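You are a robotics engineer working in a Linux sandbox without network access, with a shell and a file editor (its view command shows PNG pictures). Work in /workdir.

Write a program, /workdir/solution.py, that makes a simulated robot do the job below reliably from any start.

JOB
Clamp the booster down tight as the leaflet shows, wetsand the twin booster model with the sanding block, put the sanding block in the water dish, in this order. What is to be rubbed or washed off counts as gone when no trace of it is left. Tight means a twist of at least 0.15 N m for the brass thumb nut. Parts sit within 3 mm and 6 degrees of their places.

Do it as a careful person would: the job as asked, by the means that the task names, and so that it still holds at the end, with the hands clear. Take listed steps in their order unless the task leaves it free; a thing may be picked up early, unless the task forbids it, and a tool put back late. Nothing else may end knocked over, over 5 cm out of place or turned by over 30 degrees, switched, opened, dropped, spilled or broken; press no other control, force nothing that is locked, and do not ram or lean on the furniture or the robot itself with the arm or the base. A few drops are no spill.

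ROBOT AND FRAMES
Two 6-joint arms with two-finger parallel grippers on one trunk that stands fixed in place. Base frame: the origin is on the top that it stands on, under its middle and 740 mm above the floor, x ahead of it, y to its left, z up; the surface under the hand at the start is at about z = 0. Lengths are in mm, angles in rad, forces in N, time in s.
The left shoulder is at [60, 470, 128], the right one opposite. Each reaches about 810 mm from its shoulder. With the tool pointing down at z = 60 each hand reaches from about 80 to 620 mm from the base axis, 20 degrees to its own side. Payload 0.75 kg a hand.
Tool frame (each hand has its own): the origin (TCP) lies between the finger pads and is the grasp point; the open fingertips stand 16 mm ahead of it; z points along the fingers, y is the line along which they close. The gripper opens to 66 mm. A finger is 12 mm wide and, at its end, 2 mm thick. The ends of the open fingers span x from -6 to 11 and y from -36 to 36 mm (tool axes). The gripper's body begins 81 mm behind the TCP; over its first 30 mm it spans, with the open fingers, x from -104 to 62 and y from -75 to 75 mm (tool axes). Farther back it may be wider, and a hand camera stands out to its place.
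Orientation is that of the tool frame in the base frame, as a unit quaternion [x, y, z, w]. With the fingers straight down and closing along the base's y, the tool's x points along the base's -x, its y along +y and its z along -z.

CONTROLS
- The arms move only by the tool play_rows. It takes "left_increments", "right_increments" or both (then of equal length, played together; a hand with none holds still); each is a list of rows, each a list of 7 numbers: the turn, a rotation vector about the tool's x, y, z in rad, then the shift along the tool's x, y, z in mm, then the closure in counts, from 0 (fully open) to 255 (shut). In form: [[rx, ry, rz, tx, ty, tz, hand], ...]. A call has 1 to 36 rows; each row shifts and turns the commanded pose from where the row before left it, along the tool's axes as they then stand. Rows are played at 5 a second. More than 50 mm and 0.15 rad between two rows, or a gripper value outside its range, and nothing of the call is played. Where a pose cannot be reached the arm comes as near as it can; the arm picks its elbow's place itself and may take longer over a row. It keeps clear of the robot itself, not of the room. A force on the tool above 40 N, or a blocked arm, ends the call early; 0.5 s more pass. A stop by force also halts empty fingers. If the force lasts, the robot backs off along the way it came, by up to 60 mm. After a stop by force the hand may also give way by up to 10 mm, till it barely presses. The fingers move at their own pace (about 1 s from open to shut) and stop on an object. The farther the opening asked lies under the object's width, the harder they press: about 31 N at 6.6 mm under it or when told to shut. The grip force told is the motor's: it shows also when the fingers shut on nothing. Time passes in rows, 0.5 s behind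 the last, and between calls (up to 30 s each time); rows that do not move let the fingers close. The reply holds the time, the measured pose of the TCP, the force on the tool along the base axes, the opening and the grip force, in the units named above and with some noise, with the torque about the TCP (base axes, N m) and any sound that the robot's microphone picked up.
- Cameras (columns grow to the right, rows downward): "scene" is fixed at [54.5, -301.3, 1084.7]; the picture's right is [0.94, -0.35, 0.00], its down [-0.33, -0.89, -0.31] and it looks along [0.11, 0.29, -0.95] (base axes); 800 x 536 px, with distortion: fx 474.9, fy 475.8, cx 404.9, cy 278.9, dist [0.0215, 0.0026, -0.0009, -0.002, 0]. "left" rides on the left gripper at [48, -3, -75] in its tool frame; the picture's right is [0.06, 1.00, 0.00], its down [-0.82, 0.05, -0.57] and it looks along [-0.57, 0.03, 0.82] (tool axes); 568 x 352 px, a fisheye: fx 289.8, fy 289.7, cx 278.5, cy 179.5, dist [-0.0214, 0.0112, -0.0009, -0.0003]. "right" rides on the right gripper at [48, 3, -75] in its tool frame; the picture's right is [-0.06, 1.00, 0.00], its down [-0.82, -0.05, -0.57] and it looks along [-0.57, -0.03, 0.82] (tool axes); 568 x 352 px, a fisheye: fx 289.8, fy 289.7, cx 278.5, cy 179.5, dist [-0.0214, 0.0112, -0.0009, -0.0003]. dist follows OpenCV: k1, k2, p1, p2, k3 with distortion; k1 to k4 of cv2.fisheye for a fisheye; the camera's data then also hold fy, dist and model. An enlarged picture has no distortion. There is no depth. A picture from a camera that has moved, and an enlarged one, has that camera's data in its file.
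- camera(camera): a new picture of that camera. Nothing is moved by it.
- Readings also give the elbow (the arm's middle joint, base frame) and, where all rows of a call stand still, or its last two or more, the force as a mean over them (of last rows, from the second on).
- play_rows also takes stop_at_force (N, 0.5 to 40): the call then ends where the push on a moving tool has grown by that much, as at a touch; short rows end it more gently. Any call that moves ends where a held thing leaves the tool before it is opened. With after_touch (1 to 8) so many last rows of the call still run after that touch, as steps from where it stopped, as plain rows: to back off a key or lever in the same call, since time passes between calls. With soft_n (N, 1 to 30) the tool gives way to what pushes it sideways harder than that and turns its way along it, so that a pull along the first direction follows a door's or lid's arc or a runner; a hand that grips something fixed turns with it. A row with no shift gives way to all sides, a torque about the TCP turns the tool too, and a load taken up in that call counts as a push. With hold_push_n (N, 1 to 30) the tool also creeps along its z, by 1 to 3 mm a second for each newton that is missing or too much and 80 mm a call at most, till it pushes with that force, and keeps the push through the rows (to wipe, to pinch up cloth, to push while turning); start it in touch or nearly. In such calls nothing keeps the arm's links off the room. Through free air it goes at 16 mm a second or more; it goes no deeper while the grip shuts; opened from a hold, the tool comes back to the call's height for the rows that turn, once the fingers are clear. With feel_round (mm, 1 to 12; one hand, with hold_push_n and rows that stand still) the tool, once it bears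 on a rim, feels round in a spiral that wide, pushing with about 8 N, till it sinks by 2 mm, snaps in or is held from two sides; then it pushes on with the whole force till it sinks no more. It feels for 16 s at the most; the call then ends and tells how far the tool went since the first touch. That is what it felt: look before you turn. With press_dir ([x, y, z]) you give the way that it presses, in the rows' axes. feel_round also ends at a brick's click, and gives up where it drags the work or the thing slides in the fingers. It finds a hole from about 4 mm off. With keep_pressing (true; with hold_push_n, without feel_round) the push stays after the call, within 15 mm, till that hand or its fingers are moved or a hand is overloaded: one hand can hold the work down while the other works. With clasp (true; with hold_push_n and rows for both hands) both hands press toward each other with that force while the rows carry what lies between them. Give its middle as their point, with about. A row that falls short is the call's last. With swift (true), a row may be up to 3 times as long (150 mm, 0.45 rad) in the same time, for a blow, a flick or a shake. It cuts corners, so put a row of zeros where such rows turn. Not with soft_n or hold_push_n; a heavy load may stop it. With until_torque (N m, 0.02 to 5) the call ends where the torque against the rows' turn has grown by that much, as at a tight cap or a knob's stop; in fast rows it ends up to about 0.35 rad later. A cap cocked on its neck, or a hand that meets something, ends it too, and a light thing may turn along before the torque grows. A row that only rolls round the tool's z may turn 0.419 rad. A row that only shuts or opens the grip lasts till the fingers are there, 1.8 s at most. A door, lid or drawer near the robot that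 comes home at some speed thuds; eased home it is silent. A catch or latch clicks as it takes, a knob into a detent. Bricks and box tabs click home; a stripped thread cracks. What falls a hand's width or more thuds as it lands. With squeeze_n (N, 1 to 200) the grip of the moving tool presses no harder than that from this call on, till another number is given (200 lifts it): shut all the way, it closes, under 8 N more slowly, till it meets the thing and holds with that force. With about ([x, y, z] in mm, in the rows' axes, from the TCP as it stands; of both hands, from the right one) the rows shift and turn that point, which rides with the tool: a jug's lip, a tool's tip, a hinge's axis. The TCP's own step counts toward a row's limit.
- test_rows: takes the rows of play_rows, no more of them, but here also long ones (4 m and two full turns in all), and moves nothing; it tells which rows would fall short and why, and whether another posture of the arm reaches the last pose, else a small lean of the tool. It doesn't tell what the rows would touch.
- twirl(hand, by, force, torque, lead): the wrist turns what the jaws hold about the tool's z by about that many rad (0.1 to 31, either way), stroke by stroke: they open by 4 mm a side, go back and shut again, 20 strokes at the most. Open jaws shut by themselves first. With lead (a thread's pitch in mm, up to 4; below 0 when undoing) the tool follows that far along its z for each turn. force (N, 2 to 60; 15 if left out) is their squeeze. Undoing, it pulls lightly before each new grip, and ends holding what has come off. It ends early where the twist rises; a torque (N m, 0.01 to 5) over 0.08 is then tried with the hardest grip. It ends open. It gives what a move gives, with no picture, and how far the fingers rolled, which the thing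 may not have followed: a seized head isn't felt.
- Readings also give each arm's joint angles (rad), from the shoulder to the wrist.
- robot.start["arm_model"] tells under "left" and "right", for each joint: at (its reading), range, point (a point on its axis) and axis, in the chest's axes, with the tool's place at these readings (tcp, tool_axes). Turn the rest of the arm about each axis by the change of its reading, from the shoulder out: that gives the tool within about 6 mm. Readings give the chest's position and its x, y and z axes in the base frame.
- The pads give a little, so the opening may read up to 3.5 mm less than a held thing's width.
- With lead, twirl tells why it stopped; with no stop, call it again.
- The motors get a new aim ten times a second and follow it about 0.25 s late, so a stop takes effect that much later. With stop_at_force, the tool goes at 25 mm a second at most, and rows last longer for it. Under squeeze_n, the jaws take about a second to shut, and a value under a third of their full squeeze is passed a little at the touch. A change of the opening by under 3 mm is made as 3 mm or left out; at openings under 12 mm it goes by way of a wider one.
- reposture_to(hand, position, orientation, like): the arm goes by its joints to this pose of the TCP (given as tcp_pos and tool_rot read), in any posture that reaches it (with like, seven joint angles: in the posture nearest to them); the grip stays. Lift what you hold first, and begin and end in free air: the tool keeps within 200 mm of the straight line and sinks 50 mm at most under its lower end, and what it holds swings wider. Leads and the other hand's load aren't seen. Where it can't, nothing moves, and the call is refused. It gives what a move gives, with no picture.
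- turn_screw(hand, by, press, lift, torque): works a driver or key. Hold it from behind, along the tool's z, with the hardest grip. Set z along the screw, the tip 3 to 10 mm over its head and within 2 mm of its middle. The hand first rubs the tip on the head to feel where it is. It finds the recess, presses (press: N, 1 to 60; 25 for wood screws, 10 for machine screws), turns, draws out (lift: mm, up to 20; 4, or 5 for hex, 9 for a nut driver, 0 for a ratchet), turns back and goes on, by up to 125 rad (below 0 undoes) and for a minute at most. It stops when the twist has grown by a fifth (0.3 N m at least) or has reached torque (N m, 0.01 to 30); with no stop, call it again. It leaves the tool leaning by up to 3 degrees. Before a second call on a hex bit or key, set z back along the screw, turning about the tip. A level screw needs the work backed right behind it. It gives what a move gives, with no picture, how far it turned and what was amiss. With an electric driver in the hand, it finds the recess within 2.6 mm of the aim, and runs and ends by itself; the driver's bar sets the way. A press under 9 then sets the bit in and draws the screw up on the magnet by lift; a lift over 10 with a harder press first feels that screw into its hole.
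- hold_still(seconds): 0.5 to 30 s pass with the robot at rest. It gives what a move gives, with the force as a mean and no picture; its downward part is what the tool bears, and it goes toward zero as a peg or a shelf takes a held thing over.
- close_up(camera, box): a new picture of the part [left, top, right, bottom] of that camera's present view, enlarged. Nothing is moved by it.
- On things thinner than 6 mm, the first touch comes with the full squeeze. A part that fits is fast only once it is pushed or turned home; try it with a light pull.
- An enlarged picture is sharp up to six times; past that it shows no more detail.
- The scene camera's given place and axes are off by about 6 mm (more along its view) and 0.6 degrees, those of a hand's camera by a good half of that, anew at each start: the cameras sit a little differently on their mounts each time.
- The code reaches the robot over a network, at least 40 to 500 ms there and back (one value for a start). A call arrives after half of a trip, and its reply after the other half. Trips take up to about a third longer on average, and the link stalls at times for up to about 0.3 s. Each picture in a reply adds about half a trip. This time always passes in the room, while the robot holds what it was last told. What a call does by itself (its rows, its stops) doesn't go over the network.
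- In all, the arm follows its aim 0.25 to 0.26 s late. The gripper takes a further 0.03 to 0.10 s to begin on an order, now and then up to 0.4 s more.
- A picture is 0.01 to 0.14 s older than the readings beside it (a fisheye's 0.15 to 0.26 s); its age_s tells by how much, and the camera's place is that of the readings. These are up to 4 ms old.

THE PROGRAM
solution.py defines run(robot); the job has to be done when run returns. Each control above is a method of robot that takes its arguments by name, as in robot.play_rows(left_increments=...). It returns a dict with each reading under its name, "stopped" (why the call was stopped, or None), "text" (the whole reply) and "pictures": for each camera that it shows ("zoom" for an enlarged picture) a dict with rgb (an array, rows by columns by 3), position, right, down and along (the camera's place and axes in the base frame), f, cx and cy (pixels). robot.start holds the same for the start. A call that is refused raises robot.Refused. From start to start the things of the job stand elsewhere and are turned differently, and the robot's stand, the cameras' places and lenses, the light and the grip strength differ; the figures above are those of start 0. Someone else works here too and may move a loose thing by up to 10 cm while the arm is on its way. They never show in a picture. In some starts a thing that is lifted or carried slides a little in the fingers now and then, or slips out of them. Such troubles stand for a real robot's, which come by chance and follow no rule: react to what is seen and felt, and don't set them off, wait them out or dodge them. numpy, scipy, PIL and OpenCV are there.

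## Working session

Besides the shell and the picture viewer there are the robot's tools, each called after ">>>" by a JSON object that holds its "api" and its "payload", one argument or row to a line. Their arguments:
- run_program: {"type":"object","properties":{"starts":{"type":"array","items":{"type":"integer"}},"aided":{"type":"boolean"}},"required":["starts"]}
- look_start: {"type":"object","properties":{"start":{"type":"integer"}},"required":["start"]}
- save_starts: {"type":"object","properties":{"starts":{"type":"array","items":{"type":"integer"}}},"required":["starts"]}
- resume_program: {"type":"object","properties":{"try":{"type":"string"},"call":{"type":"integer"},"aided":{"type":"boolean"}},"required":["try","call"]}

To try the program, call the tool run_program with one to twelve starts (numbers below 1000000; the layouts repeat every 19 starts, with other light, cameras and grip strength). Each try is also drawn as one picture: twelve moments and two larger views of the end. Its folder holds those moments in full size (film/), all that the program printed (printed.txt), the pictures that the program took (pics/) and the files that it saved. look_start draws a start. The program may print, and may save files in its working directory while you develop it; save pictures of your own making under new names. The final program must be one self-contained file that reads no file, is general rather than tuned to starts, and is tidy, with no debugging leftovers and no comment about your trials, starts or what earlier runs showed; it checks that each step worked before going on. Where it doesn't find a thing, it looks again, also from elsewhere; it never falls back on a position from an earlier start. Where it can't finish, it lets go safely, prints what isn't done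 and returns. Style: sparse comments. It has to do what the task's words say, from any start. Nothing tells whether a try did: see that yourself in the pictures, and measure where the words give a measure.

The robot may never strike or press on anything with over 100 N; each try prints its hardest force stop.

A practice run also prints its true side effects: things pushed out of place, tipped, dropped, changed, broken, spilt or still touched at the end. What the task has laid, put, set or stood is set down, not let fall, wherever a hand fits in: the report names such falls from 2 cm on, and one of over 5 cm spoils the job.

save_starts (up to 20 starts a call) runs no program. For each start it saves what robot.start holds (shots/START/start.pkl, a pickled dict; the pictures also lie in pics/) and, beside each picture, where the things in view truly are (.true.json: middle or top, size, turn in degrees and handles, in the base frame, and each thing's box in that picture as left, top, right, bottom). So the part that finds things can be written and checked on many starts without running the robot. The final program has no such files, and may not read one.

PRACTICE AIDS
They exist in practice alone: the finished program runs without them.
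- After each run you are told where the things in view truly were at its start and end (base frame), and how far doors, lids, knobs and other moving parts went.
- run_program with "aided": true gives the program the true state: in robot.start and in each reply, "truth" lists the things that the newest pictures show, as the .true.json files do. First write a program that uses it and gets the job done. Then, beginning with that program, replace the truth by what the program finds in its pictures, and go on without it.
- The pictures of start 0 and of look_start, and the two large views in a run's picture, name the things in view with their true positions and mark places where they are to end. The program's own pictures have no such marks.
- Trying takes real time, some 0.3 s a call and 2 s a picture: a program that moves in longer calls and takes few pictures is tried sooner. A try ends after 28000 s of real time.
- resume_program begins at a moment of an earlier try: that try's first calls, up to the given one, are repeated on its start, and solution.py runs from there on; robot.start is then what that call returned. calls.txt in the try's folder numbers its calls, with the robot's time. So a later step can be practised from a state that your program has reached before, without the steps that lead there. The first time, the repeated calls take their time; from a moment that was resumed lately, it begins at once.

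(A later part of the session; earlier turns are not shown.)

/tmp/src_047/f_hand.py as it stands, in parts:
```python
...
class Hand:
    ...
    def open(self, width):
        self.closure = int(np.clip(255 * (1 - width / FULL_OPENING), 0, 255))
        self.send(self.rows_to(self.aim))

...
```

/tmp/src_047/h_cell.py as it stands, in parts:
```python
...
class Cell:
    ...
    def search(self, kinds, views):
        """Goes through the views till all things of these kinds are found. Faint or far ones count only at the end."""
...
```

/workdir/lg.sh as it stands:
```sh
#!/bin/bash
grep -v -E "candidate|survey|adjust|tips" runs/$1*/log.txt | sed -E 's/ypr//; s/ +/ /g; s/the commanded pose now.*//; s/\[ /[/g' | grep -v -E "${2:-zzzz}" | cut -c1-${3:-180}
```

View /workdir/runs/048_start409/film.png

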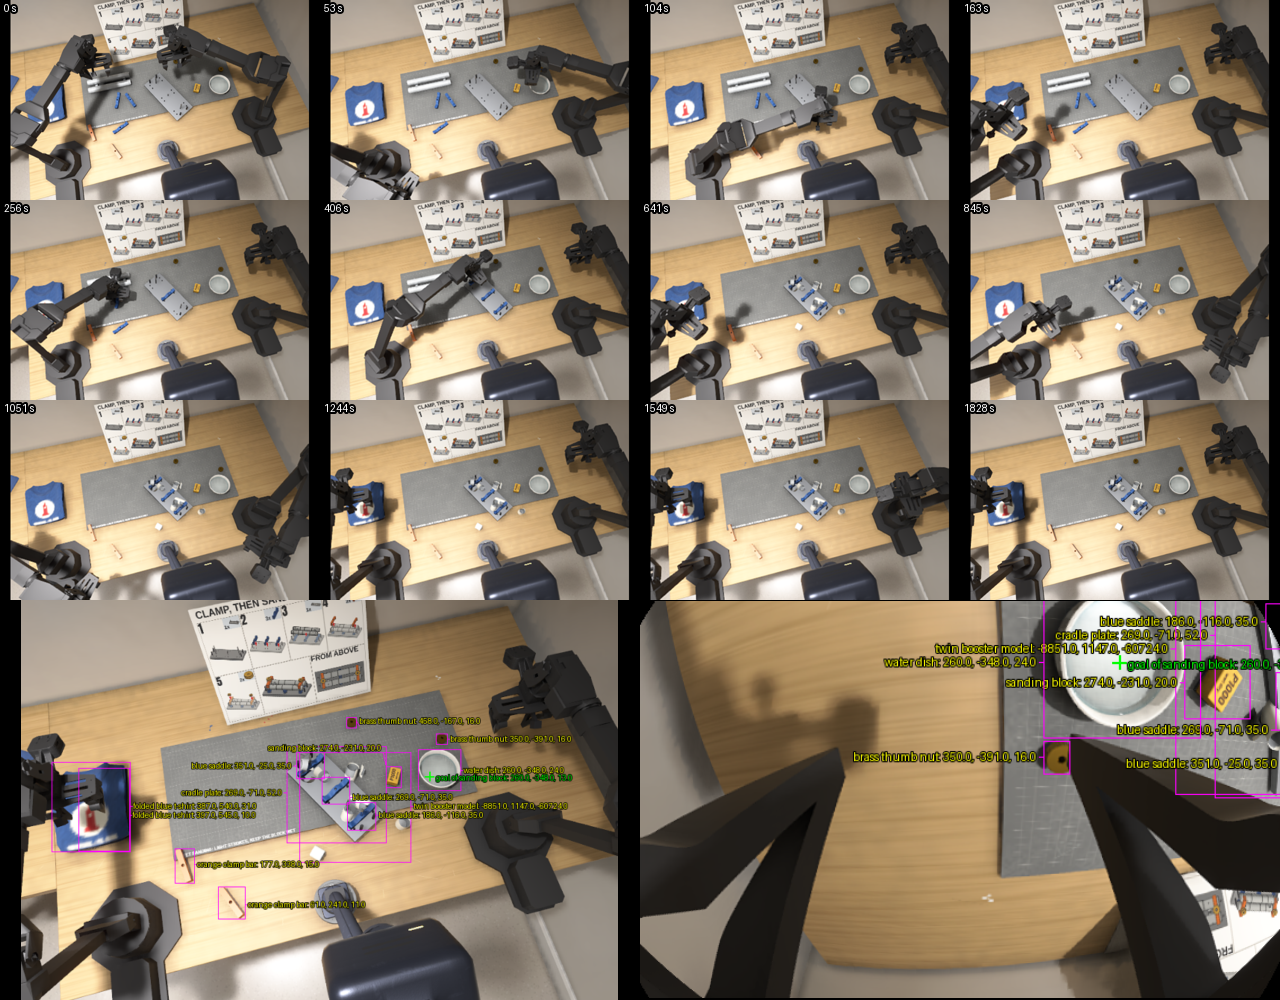

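```bash
cd /workdir && grep -l "crash" runs/*/log.txt runs/*/printed.txt 2>/dev/null; grep -h -B6 "crash" $(grep -l "crash" runs/*/log.txt) | sed -E 's/ +/ /g' | cut -c1-210; cat > t63.py <<'E'
import re,glob
for f in sorted(glob.glob('runs/*/log.txt')):
    L=open(f).read().split('\n'); on=False; row=''
    for l in L:
        if re.search(r'(direct|via) booster',l): on=True; row=' '.join(l.split()[1:5])
        if not on: continue
        m=re.search(r'\] shut (\S+) (\S+)',l)
        if m: row+=f' grip {m[2]}'
        m=re.search(r"\] [lr] \{'hold_push_n': (\d+)(.*?)\} at \[(.*?)\] f (\[.*?\])",l)
        if m: row+=f' P{m[1]}{"F" if m[2] else ""} {m[4]}'+(' CRASH' if 'crash' in l else '')
        m=re.search(r'pressed \[(.*?)\]',l)
        if m: row+=' ('+' '.join(m[1].split())+')'
        if 'opened' in l or 'MISHAP' in l:
            if 'grip' in row: print(f[5:-8],row)
            on=False
E
python t63.py
```

```text
runs/043_start118/log.txt
runs/048_start409/log.txt
[450] l {'stop_at_force': 10} at [246.5 8. 87.1] f [0.4, -1.4, 1.2] gap 29.1 
[453] settle 2 [-0. -0.3 0.4 -0.1 -0. 0.3]
[454] l {'hold_push_n': 5} at [246.7 8.7 69.9] f [1.4, -1.1, 4.6] gap 29.1 
[454] pressed [ 0.3 -1.1 13.1 -0.3 -0.2 0.3]
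[455] l {'hold_push_n': 5} at [246.3 9.5 69. ] f [0.5, -1.5, 7.8] gap 29.1 
[455] pressed [-0. -0.3 12.1 -0.2 -0.2 0.4]
[456] l {'hold_push_n': 5, 'feel_round': 4} at [237.8 15. 63.5] f [1.1, -2.2, 0.9] gap 0.0 the left tool went since the first touch: [-8.7, 5.8, -5.6] heard: crash stopped in row 6 (left hand): the held thing l
--
[327] fit booster 0.71/0.40 hold [-0.6 -0.1 0.4 0.5 -0.2 -0.1]
[331] seams 1 -1.8 5.8 next -1.0
[331] fit booster 0.71/0.40 hold [-0.2 -0.2 0.1 1. -0.3 -0.1]
[333] settle 1 [ 0.3 -0.2 1.3 -0.5 0.2 0.1]
[334] l {'stop_at_force': 10} at [285. -38.4 86.1] f [2.3, -3.7, 2.5] gap 29.1 
[336] settle 1 [-0.1 -0.4 0.1 0.3 0.1 0.1]
[337] l {'hold_push_n': 3} at [285.3 -38.9 60.7] f [-0.3, -0.3, -0.3] gap 0.0 heard: crash stopped in row 14 (left hand): the held thing left the tool; the commanded pose is now the measured one
021_start1 direct booster right 0 grip 31.5
021_start1 direct booster right 0 grip 32.0
021_start1 direct booster right 0 grip 31.9
022_start1 via booster left 0 grip 32.0 P3 [0.2, 0.4, 2.5]
022_start1 direct booster right 0 grip 31.4 P5 [2.1, 1.9, 5.3] (-0.5 1.9 3.7 0.7 -0.2 -0.1)
036_start101 direct booster right 20 grip 26.9 P5 [-1.8, -1.6, 7.2] (-0.8 0.6 14.6 -0.4 0.2 -0.2) P5 [-1.9, -1.3, 6.5] (-1. 0.6 14.5 -0.4 0.2 -0.2) P5F [0.2, -0.5, 2.4] (-1.1 0.5 3.8 -0.1 0.8 -0.1)
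036_start110 direct booster left -10 grip 29.5 P5 [-0.9, 2.9, 5.8] (-0.6 -0.1 2.4 -0.1 -0.2 0.)
041_start120 direct booster right 20 grip 32.5 P5 [0.0, -0.4, 2.7] (-1.9 0.1 13.5 -0.5 0.1 0.3) P5 [0.9, 0.2, 3.1] (-0.8 0.4 4. -0.3 -0.1 0.3)
041_start21 direct booster left 0 grip 32.5 P5 [0.2, 0.5, 5.5] (-0.6 -1.4 4.8 -0.3 -0. 0.) P5 [-0.3, 1.1, 5.5] (-0.6 -1.4 4.8 -0.3 -0. 0.) P5F [4.0, -6.3, 4.4] (-1.7 1.3 4.9 -0.5 -1. 0.1) P5 [5.0, -9.4, 4.2] (-1.7 1.5 4.8 -0.5 -1. 0.1) P5F [4.8, -2.0, 5.9] (-2.1 1.3 4.6 -0.3 -1. 0.4)
041_start21 direct booster left 0 grip 33.1 P5 [-1.3, 0.4, 6.0] (-0.6 -0.5 4.2 -0.2 -0.2 0.1)
043_start109 direct booster left 0 grip 23.8
043_start109 direct booster left 0 grip 24.0
043_start109 direct booster left 0 grip 23.8
043_start114 via booster left 0 grip 33.7 P3 [-2.7, 4.3, 3.0]
043_start114 direct booster right 0 grip 33.1 P5 [0.7, -1.3, 3.7] (-0.1 -0.4 4.1 0.1 -0.2 -0.1)
043_start117 direct booster right 20 grip 22.6 P5 [-1.4, -0.6, 5.5] (-0.3 1.3 4.2 0.2 -0.2 -0.3)
043_start118 direct booster left 0 grip 33.3
043_start118 direct booster left 0 grip 33.5
043_start118 direct booster left 0 grip 33.2 P5 [1.4, -1.1, 4.6] (0.3 -1.1 13.1 -0.3 -0.2 0.3) P5 [0.5, -1.5, 7.8] (-0. -0.3 12.1 -0.2 -0.2 0.4) P5F [1.1, -2.2, 0.9] CRASH (-9.2 5.6 6.5 0.1 -0.1 -0.8)
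043_start119 direct booster left 0 grip 26.4 P5 [-2.4, 2.6, 6.2] (-3.6 -2.2 6.2 -0.4 -0.4 -0.) P5 [-3.2, 1.6, 6.7] (-3.6 -2.2 6.2 -0.4 -0.4 -0.) P5F [-2.1, 8.4, 7.5] (-5. 1. 5.5 -0.3 -0.9 -0.)
043_start123 direct booster left 10 grip 32.5 P5 [0.0, 0.8, 4.7] (0.9 -2.1 0.1 -0.7 -0.4 -0.1)
043_start130 direct booster left 0 grip 23.6
043_start130 direct booster right 0 grip 23.0 P5 [1.1, 2.4, 6.9] (0.4 1.6 0.9 0.5 -0.3 -0.1)
043_start131 direct booster left 0 grip 33.2 P5 [-3.9, 3.5, 5.7] (-3.9 -2.2 3.7 0.2 0. -0.1)
043_start132 direct booster left 0 grip 33.1 P5 [-1.3, 2.5, 5.4] (-1.1 -2.2 5.4 -0.4 -0.1 0.1)
043_start202 direct booster left 20 grip 27.1 P5 [1.2, -0.3, 7.4] (1.4 1.4 18.1 0. -0.3 0.2) P5 [0.9, 2.0, 5.0] (1.4 1.3 18.1 0. -0.3 0.2) P5F [0.9, -4.0, 2.8] (-1.8 4.9 9.5 -0.3 -0.1 0.3) P5 [-0.1, -3.2, 7.3] (-1.8 4.6 9.6 -0.5 -0.1 0.2) P5F [1.4, -8.1, 9.8] (-4.3 5.6 9.6 -1.5 -0.8 -0.)
043_start202 direct booster right 0 grip 26.7 P5 [0.2, 0.6, 5.2] (-1.3 1.4 4.7 -0.1 0. 0.3)
043_start222 direct booster left 0 grip 30.9 P5 [-3.1, 0.9, 3.0] (-2. -0.8 12.8 -0.1 -0. -0.) P5 [-4.8, 4.3, 2.7] (-3.6 -1.9 10.5 -0.2 0.1 -0.9) P5F [1.2, -4.2, 2.6] (-3.7 -4.3 4.4 -0.3 -0. -0.7)
044_start305 via booster left 0 grip 25.2 P3 [-1.5, 2.9, 1.4]
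044_start305 direct booster right 0 grip 25.6 P3 [0.3, 1.2, 7.4] (-0.1 0.3 4.3 0.2 -0.1 0.)
044_start306 direct booster left 0 grip 20.7 P3 [-0.5, 2.3, 4.4] (-0.1 -0.4 3.1 0. -0.2 0.)
044_start307 direct booster right 20 grip 23.9 P3 [2.1, 1.4, 7.5] (-0.7 0.2 3.5 0. -0.1 -0.3)
044_start308 direct booster left 0 grip 28.7 P3 [-0.3, 1.2, 5.9] (-0.1 -0.5 4.8 0.1 0.1 -0.1)
044_start311 direct booster right 10 grip 32.9 P3 [0.5, 0.8, 6.8] (-0.6 -0.2 2.1 -0.1 -0.2 0.1)
044_start312 via booster left 0 grip 32.7 P3 [0.2, -0.7, 4.6]
044_start312 direct booster right 0 grip 33.3 P3 [1.6, 2.2, 3.3] (-0.9 0.2 7.7 -0.2 -0. -0.4) P3 [1.1, 1.7, 4.0] (-1.1 0.1 4.7 -0.2 -0. -0.1)
044_start314 direct booster left 0 grip 19.6 P3 [-1.2, 4.0, 2.0] (-0.5 -0.4 4.6 0.1 0.1 0.1)
044_start315 direct booster left 20 grip 26.2 P3 [-0.2, 3.0, 2.6] (0.9 -0.3 11.8 -0.2 0. 0.3) P3 [-1.8, 4.1, 4.4] (0.4 -0.4 9.3 -0.3 0.2 0.4) P3 [-0.9, 2.4, 5.7] (0.3 -0.4 9. -0.3 0.3 0.5) P3 [-1.7, 3.9, 5.3] (0.2 -0.4 9.1 -0.3 0.3 0.5) P3 [-1.5, 4.0, 4.7] (0.2 -0.4 9.1 -0.3 0.3 0.5)
044_start315 direct booster right 0 grip 26.0 P3 [-0.4, 0.8, 11.8] (0. 0.1 3.3 -0.1 -0.1 0.3)
044_start316 direct booster left 20 grip 32.8 P3 [-0.5, -2.4, 9.0] (0.7 -1. 7.4 -0.3 -0.1 0.2) P3 [-0.2, 2.8, 4.6] (0.7 -1.1 7.3 -0.3 -0.1 0.1) P3 [-1.3, 1.4, 5.3] (0.7 -1. 7.2 -0.3 -0.1 0.1)
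044_start317 direct booster left 0 grip 33.4 P3 [-1.5, 1.9, 3.6] (0.1 -1.4 4.4 -0.2 -0.2 0.3)
044_start318 direct booster left 0 grip 24.8 P3 [0.2, 2.9, 1.6] (-0. -0.7 3.7 0. 0.1 0.1)
044_start319 direct booster left -10 grip 32.7 P3 [-0.1, 1.2, 4.1] (-0.1 -0.3 3.1 -0.5 -0.2 0.)
045_start306 direct booster left 0 grip 20.1 P3 [0.1, 2.6, 2.3] (0. 0.8 3. -0.2 -0.1 0.1)
045_start307 direct booster right 20 grip 24.1 P3 [5.0, 3.6, 7.1] (-0.6 0.6 4.8 -0. -0. 0.)
045_start308 direct booster left 0 grip 28.9 P3 [-0.4, 2.4, 4.9] (0.6 -0.1 4.4 -0.4 0. 0.1)
045_start314 direct booster left 0 grip 19.9 P3 [-1.3, 2.2, 2.0] (-0.3 0.3 3.8 0. 0.1 0.3)
045_start317 direct booster left 0 grip 33.6 P3 [0.3, 0.7, 2.7] (-0.4 -0.7 3.3 -0.6 -0.2 0.2)
045_start318 direct booster left 0 grip 24.8 P3 [-0.6, 1.5, 3.0] (-2.1 -1.8 3.8 -0.3 -0.2 0.1)
045_start323 via booster left 0 grip 32.9 P3 [-2.7, 4.3, 2.6]
045_start323 direct booster right 0 grip 33.5 P3 [0.7, 0.2, 3.2] (-0.4 -0.1 5.3 -0.1 0.1 -0.)
045_start328 direct booster left 0 grip 33.8 P3 [-0.4, 3.1, 2.8] (-0.4 -0.8 3.4 -0.2 -0.3 0.1)
045_start329 direct booster right 20 grip 25.6 P3 [0.5, 0.9, 1.3] (-0.5 -0.5 7.2 -0.1 -0.1 -0.1) P3 [1.0, 0.2, 4.7] (-0.3 -0. 4. -0.1 -0.1 -0.2)
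045_start332 direct booster left 10 grip 33.3 P3 [-0.7, 1.4, 2.8] (0.7 -0.3 3.9 -0.4 -0.3 0.)
045_start339 direct booster left 0 grip 33.5 P3 [1.8, -2.5, 4.7] (0.8 -0.6 16.9 -0.4 0. 0.6) P3 [2.0, -2.4, 6.9] (0.9 -0.7 15.3 -0.4 0. 0.6) P3 [0.3, -1.0, 4.2] (0.8 -0.4 14.4 -0.4 -0.1 0.4) P3 [0.2, -1.6, 5.3] (0.8 -0.4 11.9 -0.4 -0.1 0.2) P3 [0.6, -1.1, 3.9] (0.7 -0.4 9.8 -0.4 -0.2 0.2)
045_start339 direct booster left 0 grip 33.5 P3 [-0.1, -0.3, 6.4] (0.6 -1.5 3.7 0.3 -0.2 0.2)
045_start340 direct booster left 0 grip 33.0 P3 [-0.3, 1.2, 4.0] (-0.8 -1.2 3.3 -0.3 -0.1 -0.1)
048_start400 via booster left 0 grip 30.5 P3 [0.0, 1.5, 4.3]
048_start400 direct booster right 0 grip 31.4 P3 [1.1, 1.8, 2.6] (-0.1 0.1 6. -0.1 -0.2 -0.1)
048_start401 direct booster left 0 grip 21.0
048_start401 direct booster left 0 grip 21.1 P3 [-0.6, 1.7, 4.9] (-0.2 -0.2 3.3 -0.1 0. 0.1)
048_start402 direct booster right 20 grip 22.9 P3 [1.1, -0.4, 5.8] (-0.2 -0.5 4.2 -0. -0.3 -0.1)
048_start403 direct booster left 0 grip 33.1 P3 [0.5, 1.6, 4.1] (-0.3 -0.5 4.1 -0.3 -0. -0.2)
048_start404 direct booster left 0 grip 24.0 P3 [0.0, -1.1, 7.5] (-0.6 -0.9 4.4 -0. 0.1 -0.1)
048_start405 direct booster right 20 grip 31.6 P3 [-0.7, 0.6, 2.2] (0.3 0. 7.5 -0.1 0.3 -0.1) P3 [-0.3, -0.3, 4.1] (-0.5 0.5 3.4 0.1 0.1 0.2)
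048_start406 direct booster right 20 grip 22.1 P3 [2.8, 2.6, 8.5] (0.1 0.3 2.6 0.1 -0.2 0.2)
048_start407 via booster left 0 grip 33.1 P3 [-1.0, 2.1, 3.5]
048_start407 direct booster right 0 grip 32.3 P3 [2.0, 2.5, 3.9] (-0.2 -0. 2.3 0.1 -0.3 -0.3)
048_start408 direct booster left 10 grip 24.8 P3 [-1.3, 3.4, 3.0] (0.8 -0.7 3.9 -0.4 -0.2 0.1)
048_start409 direct booster left 0 grip 32.9 P3 [-0.3, -0.3, -0.3] CRASH (0.3 -1.4 3. -0.1 -0.2 0.2)
048_start410 direct booster left 20 grip 30.0 P3 [-1.1, 2.1, 2.8] (1.4 0.4 9.9 0.1 -0.2 -0.1) P3 [-1.4, 2.1, 2.5] (1.2 0.2 8.4 0.1 -0.1 -0.) P3 [-1.0, 2.7, 6.0] (1. 0.1 7.7 0.1 0. -0.1) P3 [-0.5, 1.9, 5.0] (0.8 0.2 7.3 0.1 0. 0.)
048_start411 direct booster left 20 grip 33.4 P3 [0.5, -1.9, 6.7] (1.1 -0.1 5. -0. -0.4 0.3)
```

```bash
cd /workdir && sed -E 's/ypr//; s/ +/ /g; s/the commanded pose now.*//; s/\[ /[/g' runs/048_start400/log.txt | awk '/CHECKPOINT fitting a booster/{n++} n>=1' | grep -v -E "settle|rose|resync|opened|rub" | cut -c1-260 | head -100
```

```text
[359] CHECKPOINT fitting a booster t 651.6 cpu 93
[359] direct bar left -32 7.556666666666576
[367] fit bar 0.89/0.53 [157. 217.3 1.2] [147.8 0.4 -0.7] moved [1.7 -0.3 0.4]
[369] fit bar 0.89/0.53 [157. 217. 0.8] [147.9 0.5 -0.7] moved [0.3 0.1 0.2]
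[372] l {'stop_at_force': 12} at [158.2 219.1 32.4] f [1.3, -0.6, 2.5] gap 30.2 
[374] shut 13.3 31.3 [-1. 0.8 0.4]
[377] fit bar 0.83/0.48 hold [-0.1 0.2 -0.2 -0. 0.1 0. ]
[381] fit bar 0.88/0.48 hold [1.5 0.1 1.9 0. 0.2 0.2]
[381] fit plate 0.60/0.19 [278.1 -150.5 8.2] [0.4 -0.4 0.1] moved [1.7 -1.1 1.1]
[383] fit bar 0.88/0.48 hold [1.5 0.2 1.9 -0.1 0.2 0.2]
[383] fit plate 0.60/0.19 [278.3 -150.3 7.8] [0.3 -0.4 0.2] moved [0.2 0.2 -0.4]
[389] l {'hold_push_n': 5} at [182.9 -149. 92.6] f [-0.9, 5.0, 6.4] gap 12.7 
[389] pressed [0.4 -1. 4. -0.3 -0.1 0. ]
[394] fit bar 0.95/0.45 seat [-0.3 -0.5 1.2 0.4 -0.4 -0.3]
[394] CHECKPOINT fitting a bar t 715.0 cpu 97
[394] via bar left 0 [160. 80. 0.] [0. 0. 0.]
[399] fit bar 0.94/0.68 [243.8 351.9 5.8] [36.4 1.5 -5.3] moved [1.6 -0.6 -2. ]
[401] fit bar 0.92/0.61 [244.5 352.3 5.5] [36.5 -0.2 -4.8] moved [0.7 0.4 -0.3]
[404] l {'stop_at_force': 12} at [245.2 351.6 38.5] f [0.5, 0.4, 2.6] gap 29.6 
[406] shut 13.3 30.8 [-1.1 0.1 0. ]
[409] fit bar 0.86/0.50 hold [-2.4 0.3 1.2 -0.2 -1.1 -0.7]
[413] fit bar 0.83/0.50 hold [-1.9 0.2 0.8 0. -1.1 -0.6]
[415] l {'hold_push_n': 3} at [159.2 77.6 30.8] f [-0.3, 2.6, 2.0] gap 13.3 
[415] set down, above by -0.4875673490860777
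[419] direct bar right 0 2.9499999999999673
[427] fit bar 0.21/0.62 [152.9 80. -3.3] [0.2 -0. -2.4] moved [-6.5 0.5 -2.8]
[427] MISHAP fitting a bar Mishap('the bar is not where it was seen') 
[449] candidate bar [208.4 312.6 1.3] [0. -13.1 -0.3] 0.55 0.51 0.67 0.5
[449] candidate bar [209.3 264. -10.1] [-180. 14.6 0.4] 0.59 0.28 0.67 0.47
[449] candidate bar [241.7 345.3 8.2] [89.8 7.9 -0.4] 0.5 0.27 0.67 0.46
[449] candidate bar [375.1 -121.5 9.4] [28. 2.5 -0.6] 0.2 0.06 0.65 0.21
[449] candidate bar [209.7 163.4 -13. ] [-180. 13.4 -1.6] 0.6 0.3 0.61 0.47
[449] survey 1 [('plate', [278.0, -150.0, 51.0], 1.0), ('booster', [278.0, -150.0, 51.0], 1.0), ('saddle', [183.0, -151.0, 32.0], 1.0), ('saddle', [373.0, -150.0, 33.0], 1.0), ('saddle', [278.0, -150.0, 32.0], 1.0), ('bar', [183.0, -151.0, 67.0], 1.0), ('dish'
[467] candidate bar [189.2 -208.6 12.4] [89.5 -9.7 -1.7] 0.51 0.28 0.77 0.52
[467] candidate bar [158.1 -170.5 15.4] [-6.2 -4.9 3.4] 0.35 0.27 0.67 0.48
[467] candidate bar [172.8 -164.4 41.1] [-179.5 5.4 -6.8] 0.44 0.27 0.67 0.34
[467] candidate bar [209.2 -403.5 5.2] [179.9 13.3 0.5] 0.61 0.31 0.63 0.47
[467] candidate bar [180.8 -80.2 10.6] [-3.1 -6.4 1.4] 0.34 0.21 0.66 0.62
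[467] survey 1 [('plate', [278.0, -150.0, 51.0], 1.0), ('booster', [278.0, -150.0, 51.0], 1.0), ('saddle', [183.0, -151.0, 32.0], 1.0), ('saddle', [373.0, -150.0, 33.0], 1.0), ('saddle', [278.0, -150.0, 32.0], 1.0), ('bar', [183.0, -151.0, 67.0], 1.0), ('dish'
[467] via bar right 0 [260. -280. 8.] [90. 0. 0.]
[472] fit bar 0.39/0.64 [211.5 -392.3 7.2] [179.7 14. -0.7] moved [2.9 11.2 0.2]
[472] MISHAP fitting a bar Mishap('the bar is not where it was seen') 
[494] candidate bar [208.2 312. 0.3] [-180. 13.4 0.9] 0.55 0.51 0.67 0.5
[494] candidate bar [209.1 268.8 -11.2] [-179.9 14.4 0.9] 0.57 0.26 0.68 0.47
[494] candidate bar [365.6 -100.6 8.7] [25.7 0.2 1.9] 0.22 0.11 0.59 0.23
[494] candidate bar [285.6 497.4 1.4] [24.2 -4.7 5. ] 0.29 0.27 0.44 0.51
[494] candidate bar [207.9 283.1 -6.1] [-179.8 14.5 -0.3] 0.53 0.19 0.67 0.47
[494] survey 1 [('plate', [278.0, -150.0, 51.0], 1.0), ('booster', [278.0, -150.0, 51.0], 1.0), ('saddle', [183.0, -151.0, 32.0], 1.0), ('saddle', [373.0, -150.0, 33.0], 1.0), ('saddle', [278.0, -150.0, 32.0], 1.0), ('bar', [183.0, -151.0, 67.0], 1.0), ('dish'
[512] candidate bar [189.5 -208.3 10.8] [89.5 -9.1 -1.5] 0.5 0.29 0.77 0.53
[512] candidate bar [154.7 -179.1 16.7] [-0.8 -3.3 2.4] 0.35 0.32 0.67 0.55
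[512] candidate bar [209.4 -403.6 4.5] [-0. -13.1 -0.8] 0.61 0.3 0.63 0.47
[512] candidate bar [242.5 -435. 6.1] [91.9 -8.8 -7.3] 0.41 0.33 0.76 0.47
[512] candidate bar [229.3 -207.4 17.3] [73.5 -6.4 -0.2] 0.17 0.15 0.77 0.31
[512] survey 1 [('plate', [278.0, -150.0, 51.0], 1.0), ('booster', [278.0, -150.0, 51.0], 1.0), ('saddle', [183.0, -151.0, 32.0], 1.0), ('saddle', [373.0, -150.0, 33.0], 1.0), ('saddle', [278.0, -150.0, 32.0], 1.0), ('bar', [183.0, -151.0, 67.0], 1.0), ('dish'
[512] MISHAP fitting a bar Mishap('no hand can bring the bar to its place') 
[521] fit plate 0.57/0.39 [276.8 -150.2 7. ] [0.7 -0.5 0.4] moved [-1.4 0.1 -0.8]
[539] candidate dish [211.3 468.7 -1.1] [-1.4 -0. -5.6] 0.09 0.03 0.73 0.5
[539] candidate dish [332.1 509.6 -1.7] [3.9 -6.4 -0.6] 0.29 0.15 0.49 0.5
[539] candidate dish [52.5 -244.5 -1.3] [5.3 -7.7 -6.3] 0.14 0.06 0.83 0.5
[539] candidate block [496.5 -3.4 6.1] [133.4 0.9 -0.2] 0.29 0.19 1.0 0.36
[539] candidate block [431.8 -400.3 3.9] [108.9 1.4 -6.4] 0.24 0.09 1.0 0.32
[539] candidate block [78. -308.2 12.5] [-1.1 0.6 -64.8] 0.49 0.45 1.0 0.31
[539] candidate block [249.8 -119.2 43. ] [-93.8 -2.4 177.2] 0.27 0.14 1.0 0.01
[539] candidate block [533.3 202.5 7.5] [90.4 -0.5 -0.3] 0.31 0.22 1.0 0.33
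[539] candidate nut [481.1 12.4 11.9] [-0.6 0.1 -0. ] 0.67 0.64 0.85 0.47
[539] candidate nut [421.8 -376.4 8.7] [0.4 0.6 0.1] 0.44 0.34 0.86 0.31
[539] candidate nut [424.4 -382.4 28. ] [-178.8 -0.6 -179.8] 0.33 0.19 0.91 0.3
[539] candidate nut [289. 466.5 4.4] [-2.2 17.7 -9.7] 0.32 0.17 0.81 0.03
[539] candidate nut [286.8 499.1 7.9] [8.7 75.5 -1.8] 0.41 0.36 0.63 0.0
[539] candidate nut [559.2 161.7 5.3] [68.9 -77.7 0.7] 0.51 0.27 1.0 0.03
[539] candidate bar [209.2 307.3 -12.3] [0.1 -13.9 -0.1] 0.56 0.31 0.67 0.53
[539] candidate bar [207.7 265.3 -4.7] [0. -14.6 -0.1] 0.54 0.23 0.67 0.46
[539] candidate bar [364.9 -97.2 12.2] [25.4 -1.6 -0.5] 0.22 0.1 0.65 0.24
[539] candidate bar [281. 496.3 1.3] [16.1 -6.9 2.6] 0.27 0.21 0.45 0.69
[539] candidate bar [209.4 163.4 -12.9] [-180. 13.4 -1.6] 0.6 0.3 0.61 0.47
[539] survey 1 [('plate', [276.0, -150.0, 50.0], 1.0), ('booster', [277.0, -150.0, 50.0], 1.0), ('saddle', [182.0, -152.0, 31.0], 1.0), ('saddle', [372.0, -149.0, 32.0], 1.0), ('saddle', [277.0, -150.0, 31.0], 1.0), ('bar', [181.0, -152.0, 66.0], 1.0), ('nut',
[556] candidate dish [260.9 -374.4 9.9] [0.1 -0.6 0.6] 0.68 0.66 1.0 0.5
[556] candidate dish [321.3 343.8 4.1] [2.5 0.4 -0.7] 0.06 0.02 1.0 0.5
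[556] candidate dish [252.4 -267.6 -5. ] [0.4 -5.5 1. ] 0.18 0.12 1.0 0.5
[556] candidate block [121.1 -256.8 -0.1] [140.7 -5.6 -3.8] 0.8 0.77 1.0 0.62
[556] candidate block [168.1 -200.7 41. ] [1.4 0.1 -172.4] 0.62 0.48 1.0 0.04
[556] candidate block [559.1 -231.6 -0.5] [102.1 -10.3 -11. ] 0.61 0.41 0.77 0.04
[556] candidate block [122.7 -169.7 2.6] [45.7 -11.9 14.6] 0.4 0.26 1.0 0.06
[556] candidate block [59.7 317.9 12.7] [0.9 0.5 65.5] 0.46 0.42 1.0 0.19
[556] candidate nut [485.2 0.9 11.4] [0.8 0.8 0.5] 0.57 0.48 0.85 0.48
[556] candidate nut [200.8 -65.2 24.9] [172.9 -88.6 177.3] 0.35 0.1 0.91 0.15
[556] candidate nut [182.8 -78.1 14.5] [-9.3 -86.1 -4.4] 0.48 0.06 0.91 0.05
[556] candidate nut [163.5 -180.3 24. ] [179.8 -83.4 -178.7] 0.52 0.03 0.91 0.0
[556] candidate nut [111.6 -284.4 25.6] [49.5 74.2 0.3] 0.55 0.11 1.0 0.49
[556] candidate bar [189.7 -210.5 14.9] [87.8 -10.1 -6.3] 0.49 0.2 0.73 0.53
[556] candidate bar [158.4 -169.4 12.3] [-5.9 -4.5 3.1] 0.36 0.27 0.67 0.48
[556] candidate bar [209.3 -404. 4.6] [-0.1 -13.1 -1. ] 0.61 0.31 0.62 0.47
[556] candidate bar [242.5 -435.3 6.2] [92.1 -9.1 -7.5] 0.4 0.32 0.76 0.47
[556] candidate bar [219.6 -208. 13. ] [110.8 -2.7 -1.4] 0.15 0.1 0.76 0.53
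[556] survey 1 [('plate', [276.0, -150.0, 50.0], 1.0), ('booster', [277.0, -150.0, 50.0], 1.0), ('saddle', [182.0, -152.0, 31.0], 1.0), ('saddle', [372.0, -149.0, 32.0], 1.0), ('saddle', [277.0, -150.0, 31.0], 1.0), ('bar', [181.0, -152.0, 66.0], 1.0), ('nut',
[567] candidate nut [471.4 465.1 3.7] [87.5 43.2 -1.2] 0.49 0.23 1.0 0.01
[567] candidate nut [156.4 154.3 2.3] [0. -48.3 -0.2] 0.37 0.19 0.91 0.07
[567] candidate nut [131.2 98.4 4.5] [-98. 85.1 -10.9] 0.47 0.37 0.91 0.12
[567] candidate nut [146. -254.1 4.4] [-1.4 -8.2 9.7] 0.27 0.23 0.87 0.27
[567] candidate nut [108.8 -267.2 19.4] [-43.6 -88.8 2.1] 0.27 0.04 0.91 0.43
```

```bash
cd /workdir && sed -E 's/ypr//; s/ +/ /g; s/the commanded pose now.*//; s/\[ /[/g' runs/048_start400/log.txt | awk -F'[][]' '$2>=567 && $2<=1000' | grep -E "candidate bar|survey|MISHAP|CHECK|via|direct|fit bar" | sed -E "s/\('(plate|booster|saddle|dish|block|nut)'[^)]*\),? ?//g" | cut -c1-170 | head -90; ls runs/048_start400/pics | awk -F_ '$1>=425 && $1<=470' | grep -v json | tr '\n' ' '
```

```text
[567] survey 1 [('bar', [181.0, -152.0, 66.0], 1.0), ('bar', [207.0, -404.0, 16.0], 0.97)]
[580] survey 2 [('bar', [181.0, -152.0, 66.0], 1.0), ('bar', [207.0, -404.0, 16.0], 0.97)]
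[591] survey 2 [('bar', [181.0, -152.0, 66.0], 1.0), ('bar', [207.0, -404.0, 16.0], 0.97)]
[602] survey 2 [('bar', [181.0, -152.0, 66.0], 1.0), ('bar', [207.0, -404.0, 16.0], 0.97), ]
[602] MISHAP fitting a bar Mishap('no hand can bring the bar to its place') 
[606] MISHAP fitting a bar Mishap('no hand can bring the bar to its place') 
[633] candidate bar [209.3 307.4 -12.3] [-179.9 14. -0.6] 0.56 0.32 0.67 0.52
[633] candidate bar [209.3 268.5 -11.6] [-179.9 14.3 1.4] 0.56 0.24 0.67 0.47
[633] candidate bar [240.2 345.4 10.8] [89.9 7.7 2.7] 0.49 0.28 0.67 0.45
[633] candidate bar [366.6 -104.6 5.3] [27. 1.7 1.2] 0.22 0.11 0.59 0.23
[633] candidate bar [286.4 497.6 0.4] [24.2 -4.6 4.7] 0.28 0.26 0.45 0.52
[633] survey 1 [('bar', [181.0, -152.0, 66.0], 1.0), ]
[651] candidate bar [189.1 -209.3 13.4] [89.3 -9.6 -1.9] 0.5 0.28 0.77 0.53
[651] candidate bar [155. -168.5 12. ] [-0.8 -2.2 3. ] 0.33 0.29 0.67 0.49
[651] candidate bar [209. -403. 6.5] [179.9 13.7 -0.3] 0.61 0.31 0.63 0.47
[651] candidate bar [243.1 -455.3 2.4] [89.8 6.6 0.9] 0.46 0.04 0.67 0.87
[651] candidate bar [179.8 -81.4 9.6] [-2.5 -3.4 -2.2] 0.35 0.19 0.66 0.63
[651] survey 1 [('bar', [181.0, -152.0, 66.0], 1.0), ('bar', [206.0, -403.0, 18.0], 0.97)]
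[662] survey 1 [('bar', [181.0, -152.0, 66.0], 1.0), ('bar', [206.0, -403.0, 18.0], 0.97)]
[675] survey 2 [('bar', [181.0, -152.0, 66.0], 1.0), ('bar', [206.0, -403.0, 18.0], 0.97)]
[686] survey 2 [('bar', [181.0, -152.0, 66.0], 1.0), ('bar', [206.0, -403.0, 18.0], 0.97)]
[697] survey 2 [('bar', [181.0, -152.0, 66.0], 1.0), ('bar', [206.0, -403.0, 18.0], 0.97), ]
[697] via bar right 10 [260. -280. 8.] [90. 0. 0.]
[702] fit bar 0.52/0.54 [194.5 -399.3 5.6] [179.8 6.8 -0.3] moved [-14.3 3.7 -1.2]
[702] MISHAP fitting a bar Mishap('no hand can bring the bar to its place') 
[706] MISHAP fitting a bar Mishap('no hand can bring the bar to its place') 
[733] candidate bar [207. 311.7 -1.9] [-179.9 14.7 0. ] 0.54 0.44 0.67 0.55
[733] candidate bar [209.7 263.1 -12.2] [-180. 14.9 1.4] 0.52 0.28 0.67 0.47
[733] candidate bar [241.7 345. 7.4] [89.8 7.8 -1.1] 0.49 0.27 0.67 0.46
[733] candidate bar [209.3 285.2 -11.6] [-179.8 14.4 3.1] 0.58 0.32 0.67 0.47
[733] candidate bar [287.5 497.6 1.4] [23.1 -14.8 1.6] 0.29 0.28 0.44 0.52
[733] survey 1 [('bar', [181.0, -151.0, 66.0], 1.0), ]
[751] candidate bar [189. -209. 13.] [89.6 -9.5 -1.5] 0.5 0.28 0.77 0.53
[751] candidate bar [158.3 -169.9 12.3] [173.9 5.1 -1.7] 0.34 0.29 0.67 0.48
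[751] candidate bar [208.7 -402.7 6.8] [180. 13.6 -0.7] 0.61 0.3 0.63 0.47
[751] candidate bar [244.2 -435.3 5.2] [90.7 -7.4 -3.5] 0.41 0.27 0.67 0.43
[751] candidate bar [181. -83. 10.7] [-2.9 -7.5 -3.6] 0.35 0.2 0.66 0.62
[751] survey 1 [('bar', [181.0, -151.0, 66.0], 1.0), ]
[762] candidate bar [134.8 126.2 -1.8] [1.5 -0.2 -1.7] 0.67 0.6 0.77 0.67
[762] candidate bar [440.2 463.5 -2.8] [94. 0.1 2.6] 0.35 0.17 0.81 0.34
[762] candidate bar [145.5 -181. 22.8] [-2.7 6.1 2.9] 0.39 0.23 0.77 0.39
[762] candidate bar [103.3 88.8 -0.2] [92.9 4.8 -1.9] 0.52 0.34 0.66 0.78
[762] candidate bar [162.5 92.5 7.8] [93. 4.7 2.3] 0.5 0.27 0.66 0.79
[762] survey 1 [('bar', [181.0, -151.0, 66.0], 1.0), ('bar', [137.0, 127.0, 12.0], 1.0)]
[775] survey 2 [('bar', [181.0, -151.0, 66.0], 1.0), ('bar', [137.0, 127.0, 12.0], 1.0)]
[786] survey 2 [('bar', [181.0, -151.0, 66.0], 1.0), ('bar', [137.0, 127.0, 12.0], 1.0)]
[797] survey 2 [('bar', [181.0, -151.0, 66.0], 1.0), ('bar', [137.0, 127.0, 12.0], 1.0), ]
[797] direct bar right -10 6.471312477573671
[802] fit bar 0.85/0.61 [136.1 127.9 2.6] [-0. -0.3 0.1] moved [-1.5 1.7 1.3]
[804] fit bar 0.80/0.60 [136. 128. 2.8] [0. -0.1 -0.6] moved [-0. -0.4 1.3]
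[816] fit bar 0.82/0.50 hold [-1.7 0. -4.5 -0.5 -1.2 0.1]
[820] fit bar 0.84/0.50 hold [-0.9 -0.1 -0.4 0. -0.7 -0.3]
[822] fit bar 0.87/0.50 hold [-1. -0.1 -0.4 -0. -0.7 -0.3]
[832] fit bar 0.91/0.57 seat [0.2 -0.2 3.2 0. 0.5 -0.1]
[832] CHECKPOINT fitting a bar t 1464.0 cpu 306
[832] via nut left -20 [420. -40. 8.] [0. 0. 0.]
[861] direct nut right 0 0.04945229388945904
[967] fit bar 0.85/0.49 seat [0.6 -1.4 2.5 0.4 0.2 -0.7]
[967] CHECKPOINT fitting a nut t 1711.6 cpu 317
[967] direct nut right 0 0.0
426_zoom.png 437_zoom.png 443_zoom.png 445_zoom.png 453_zoom.png 457_zoom.png 
```

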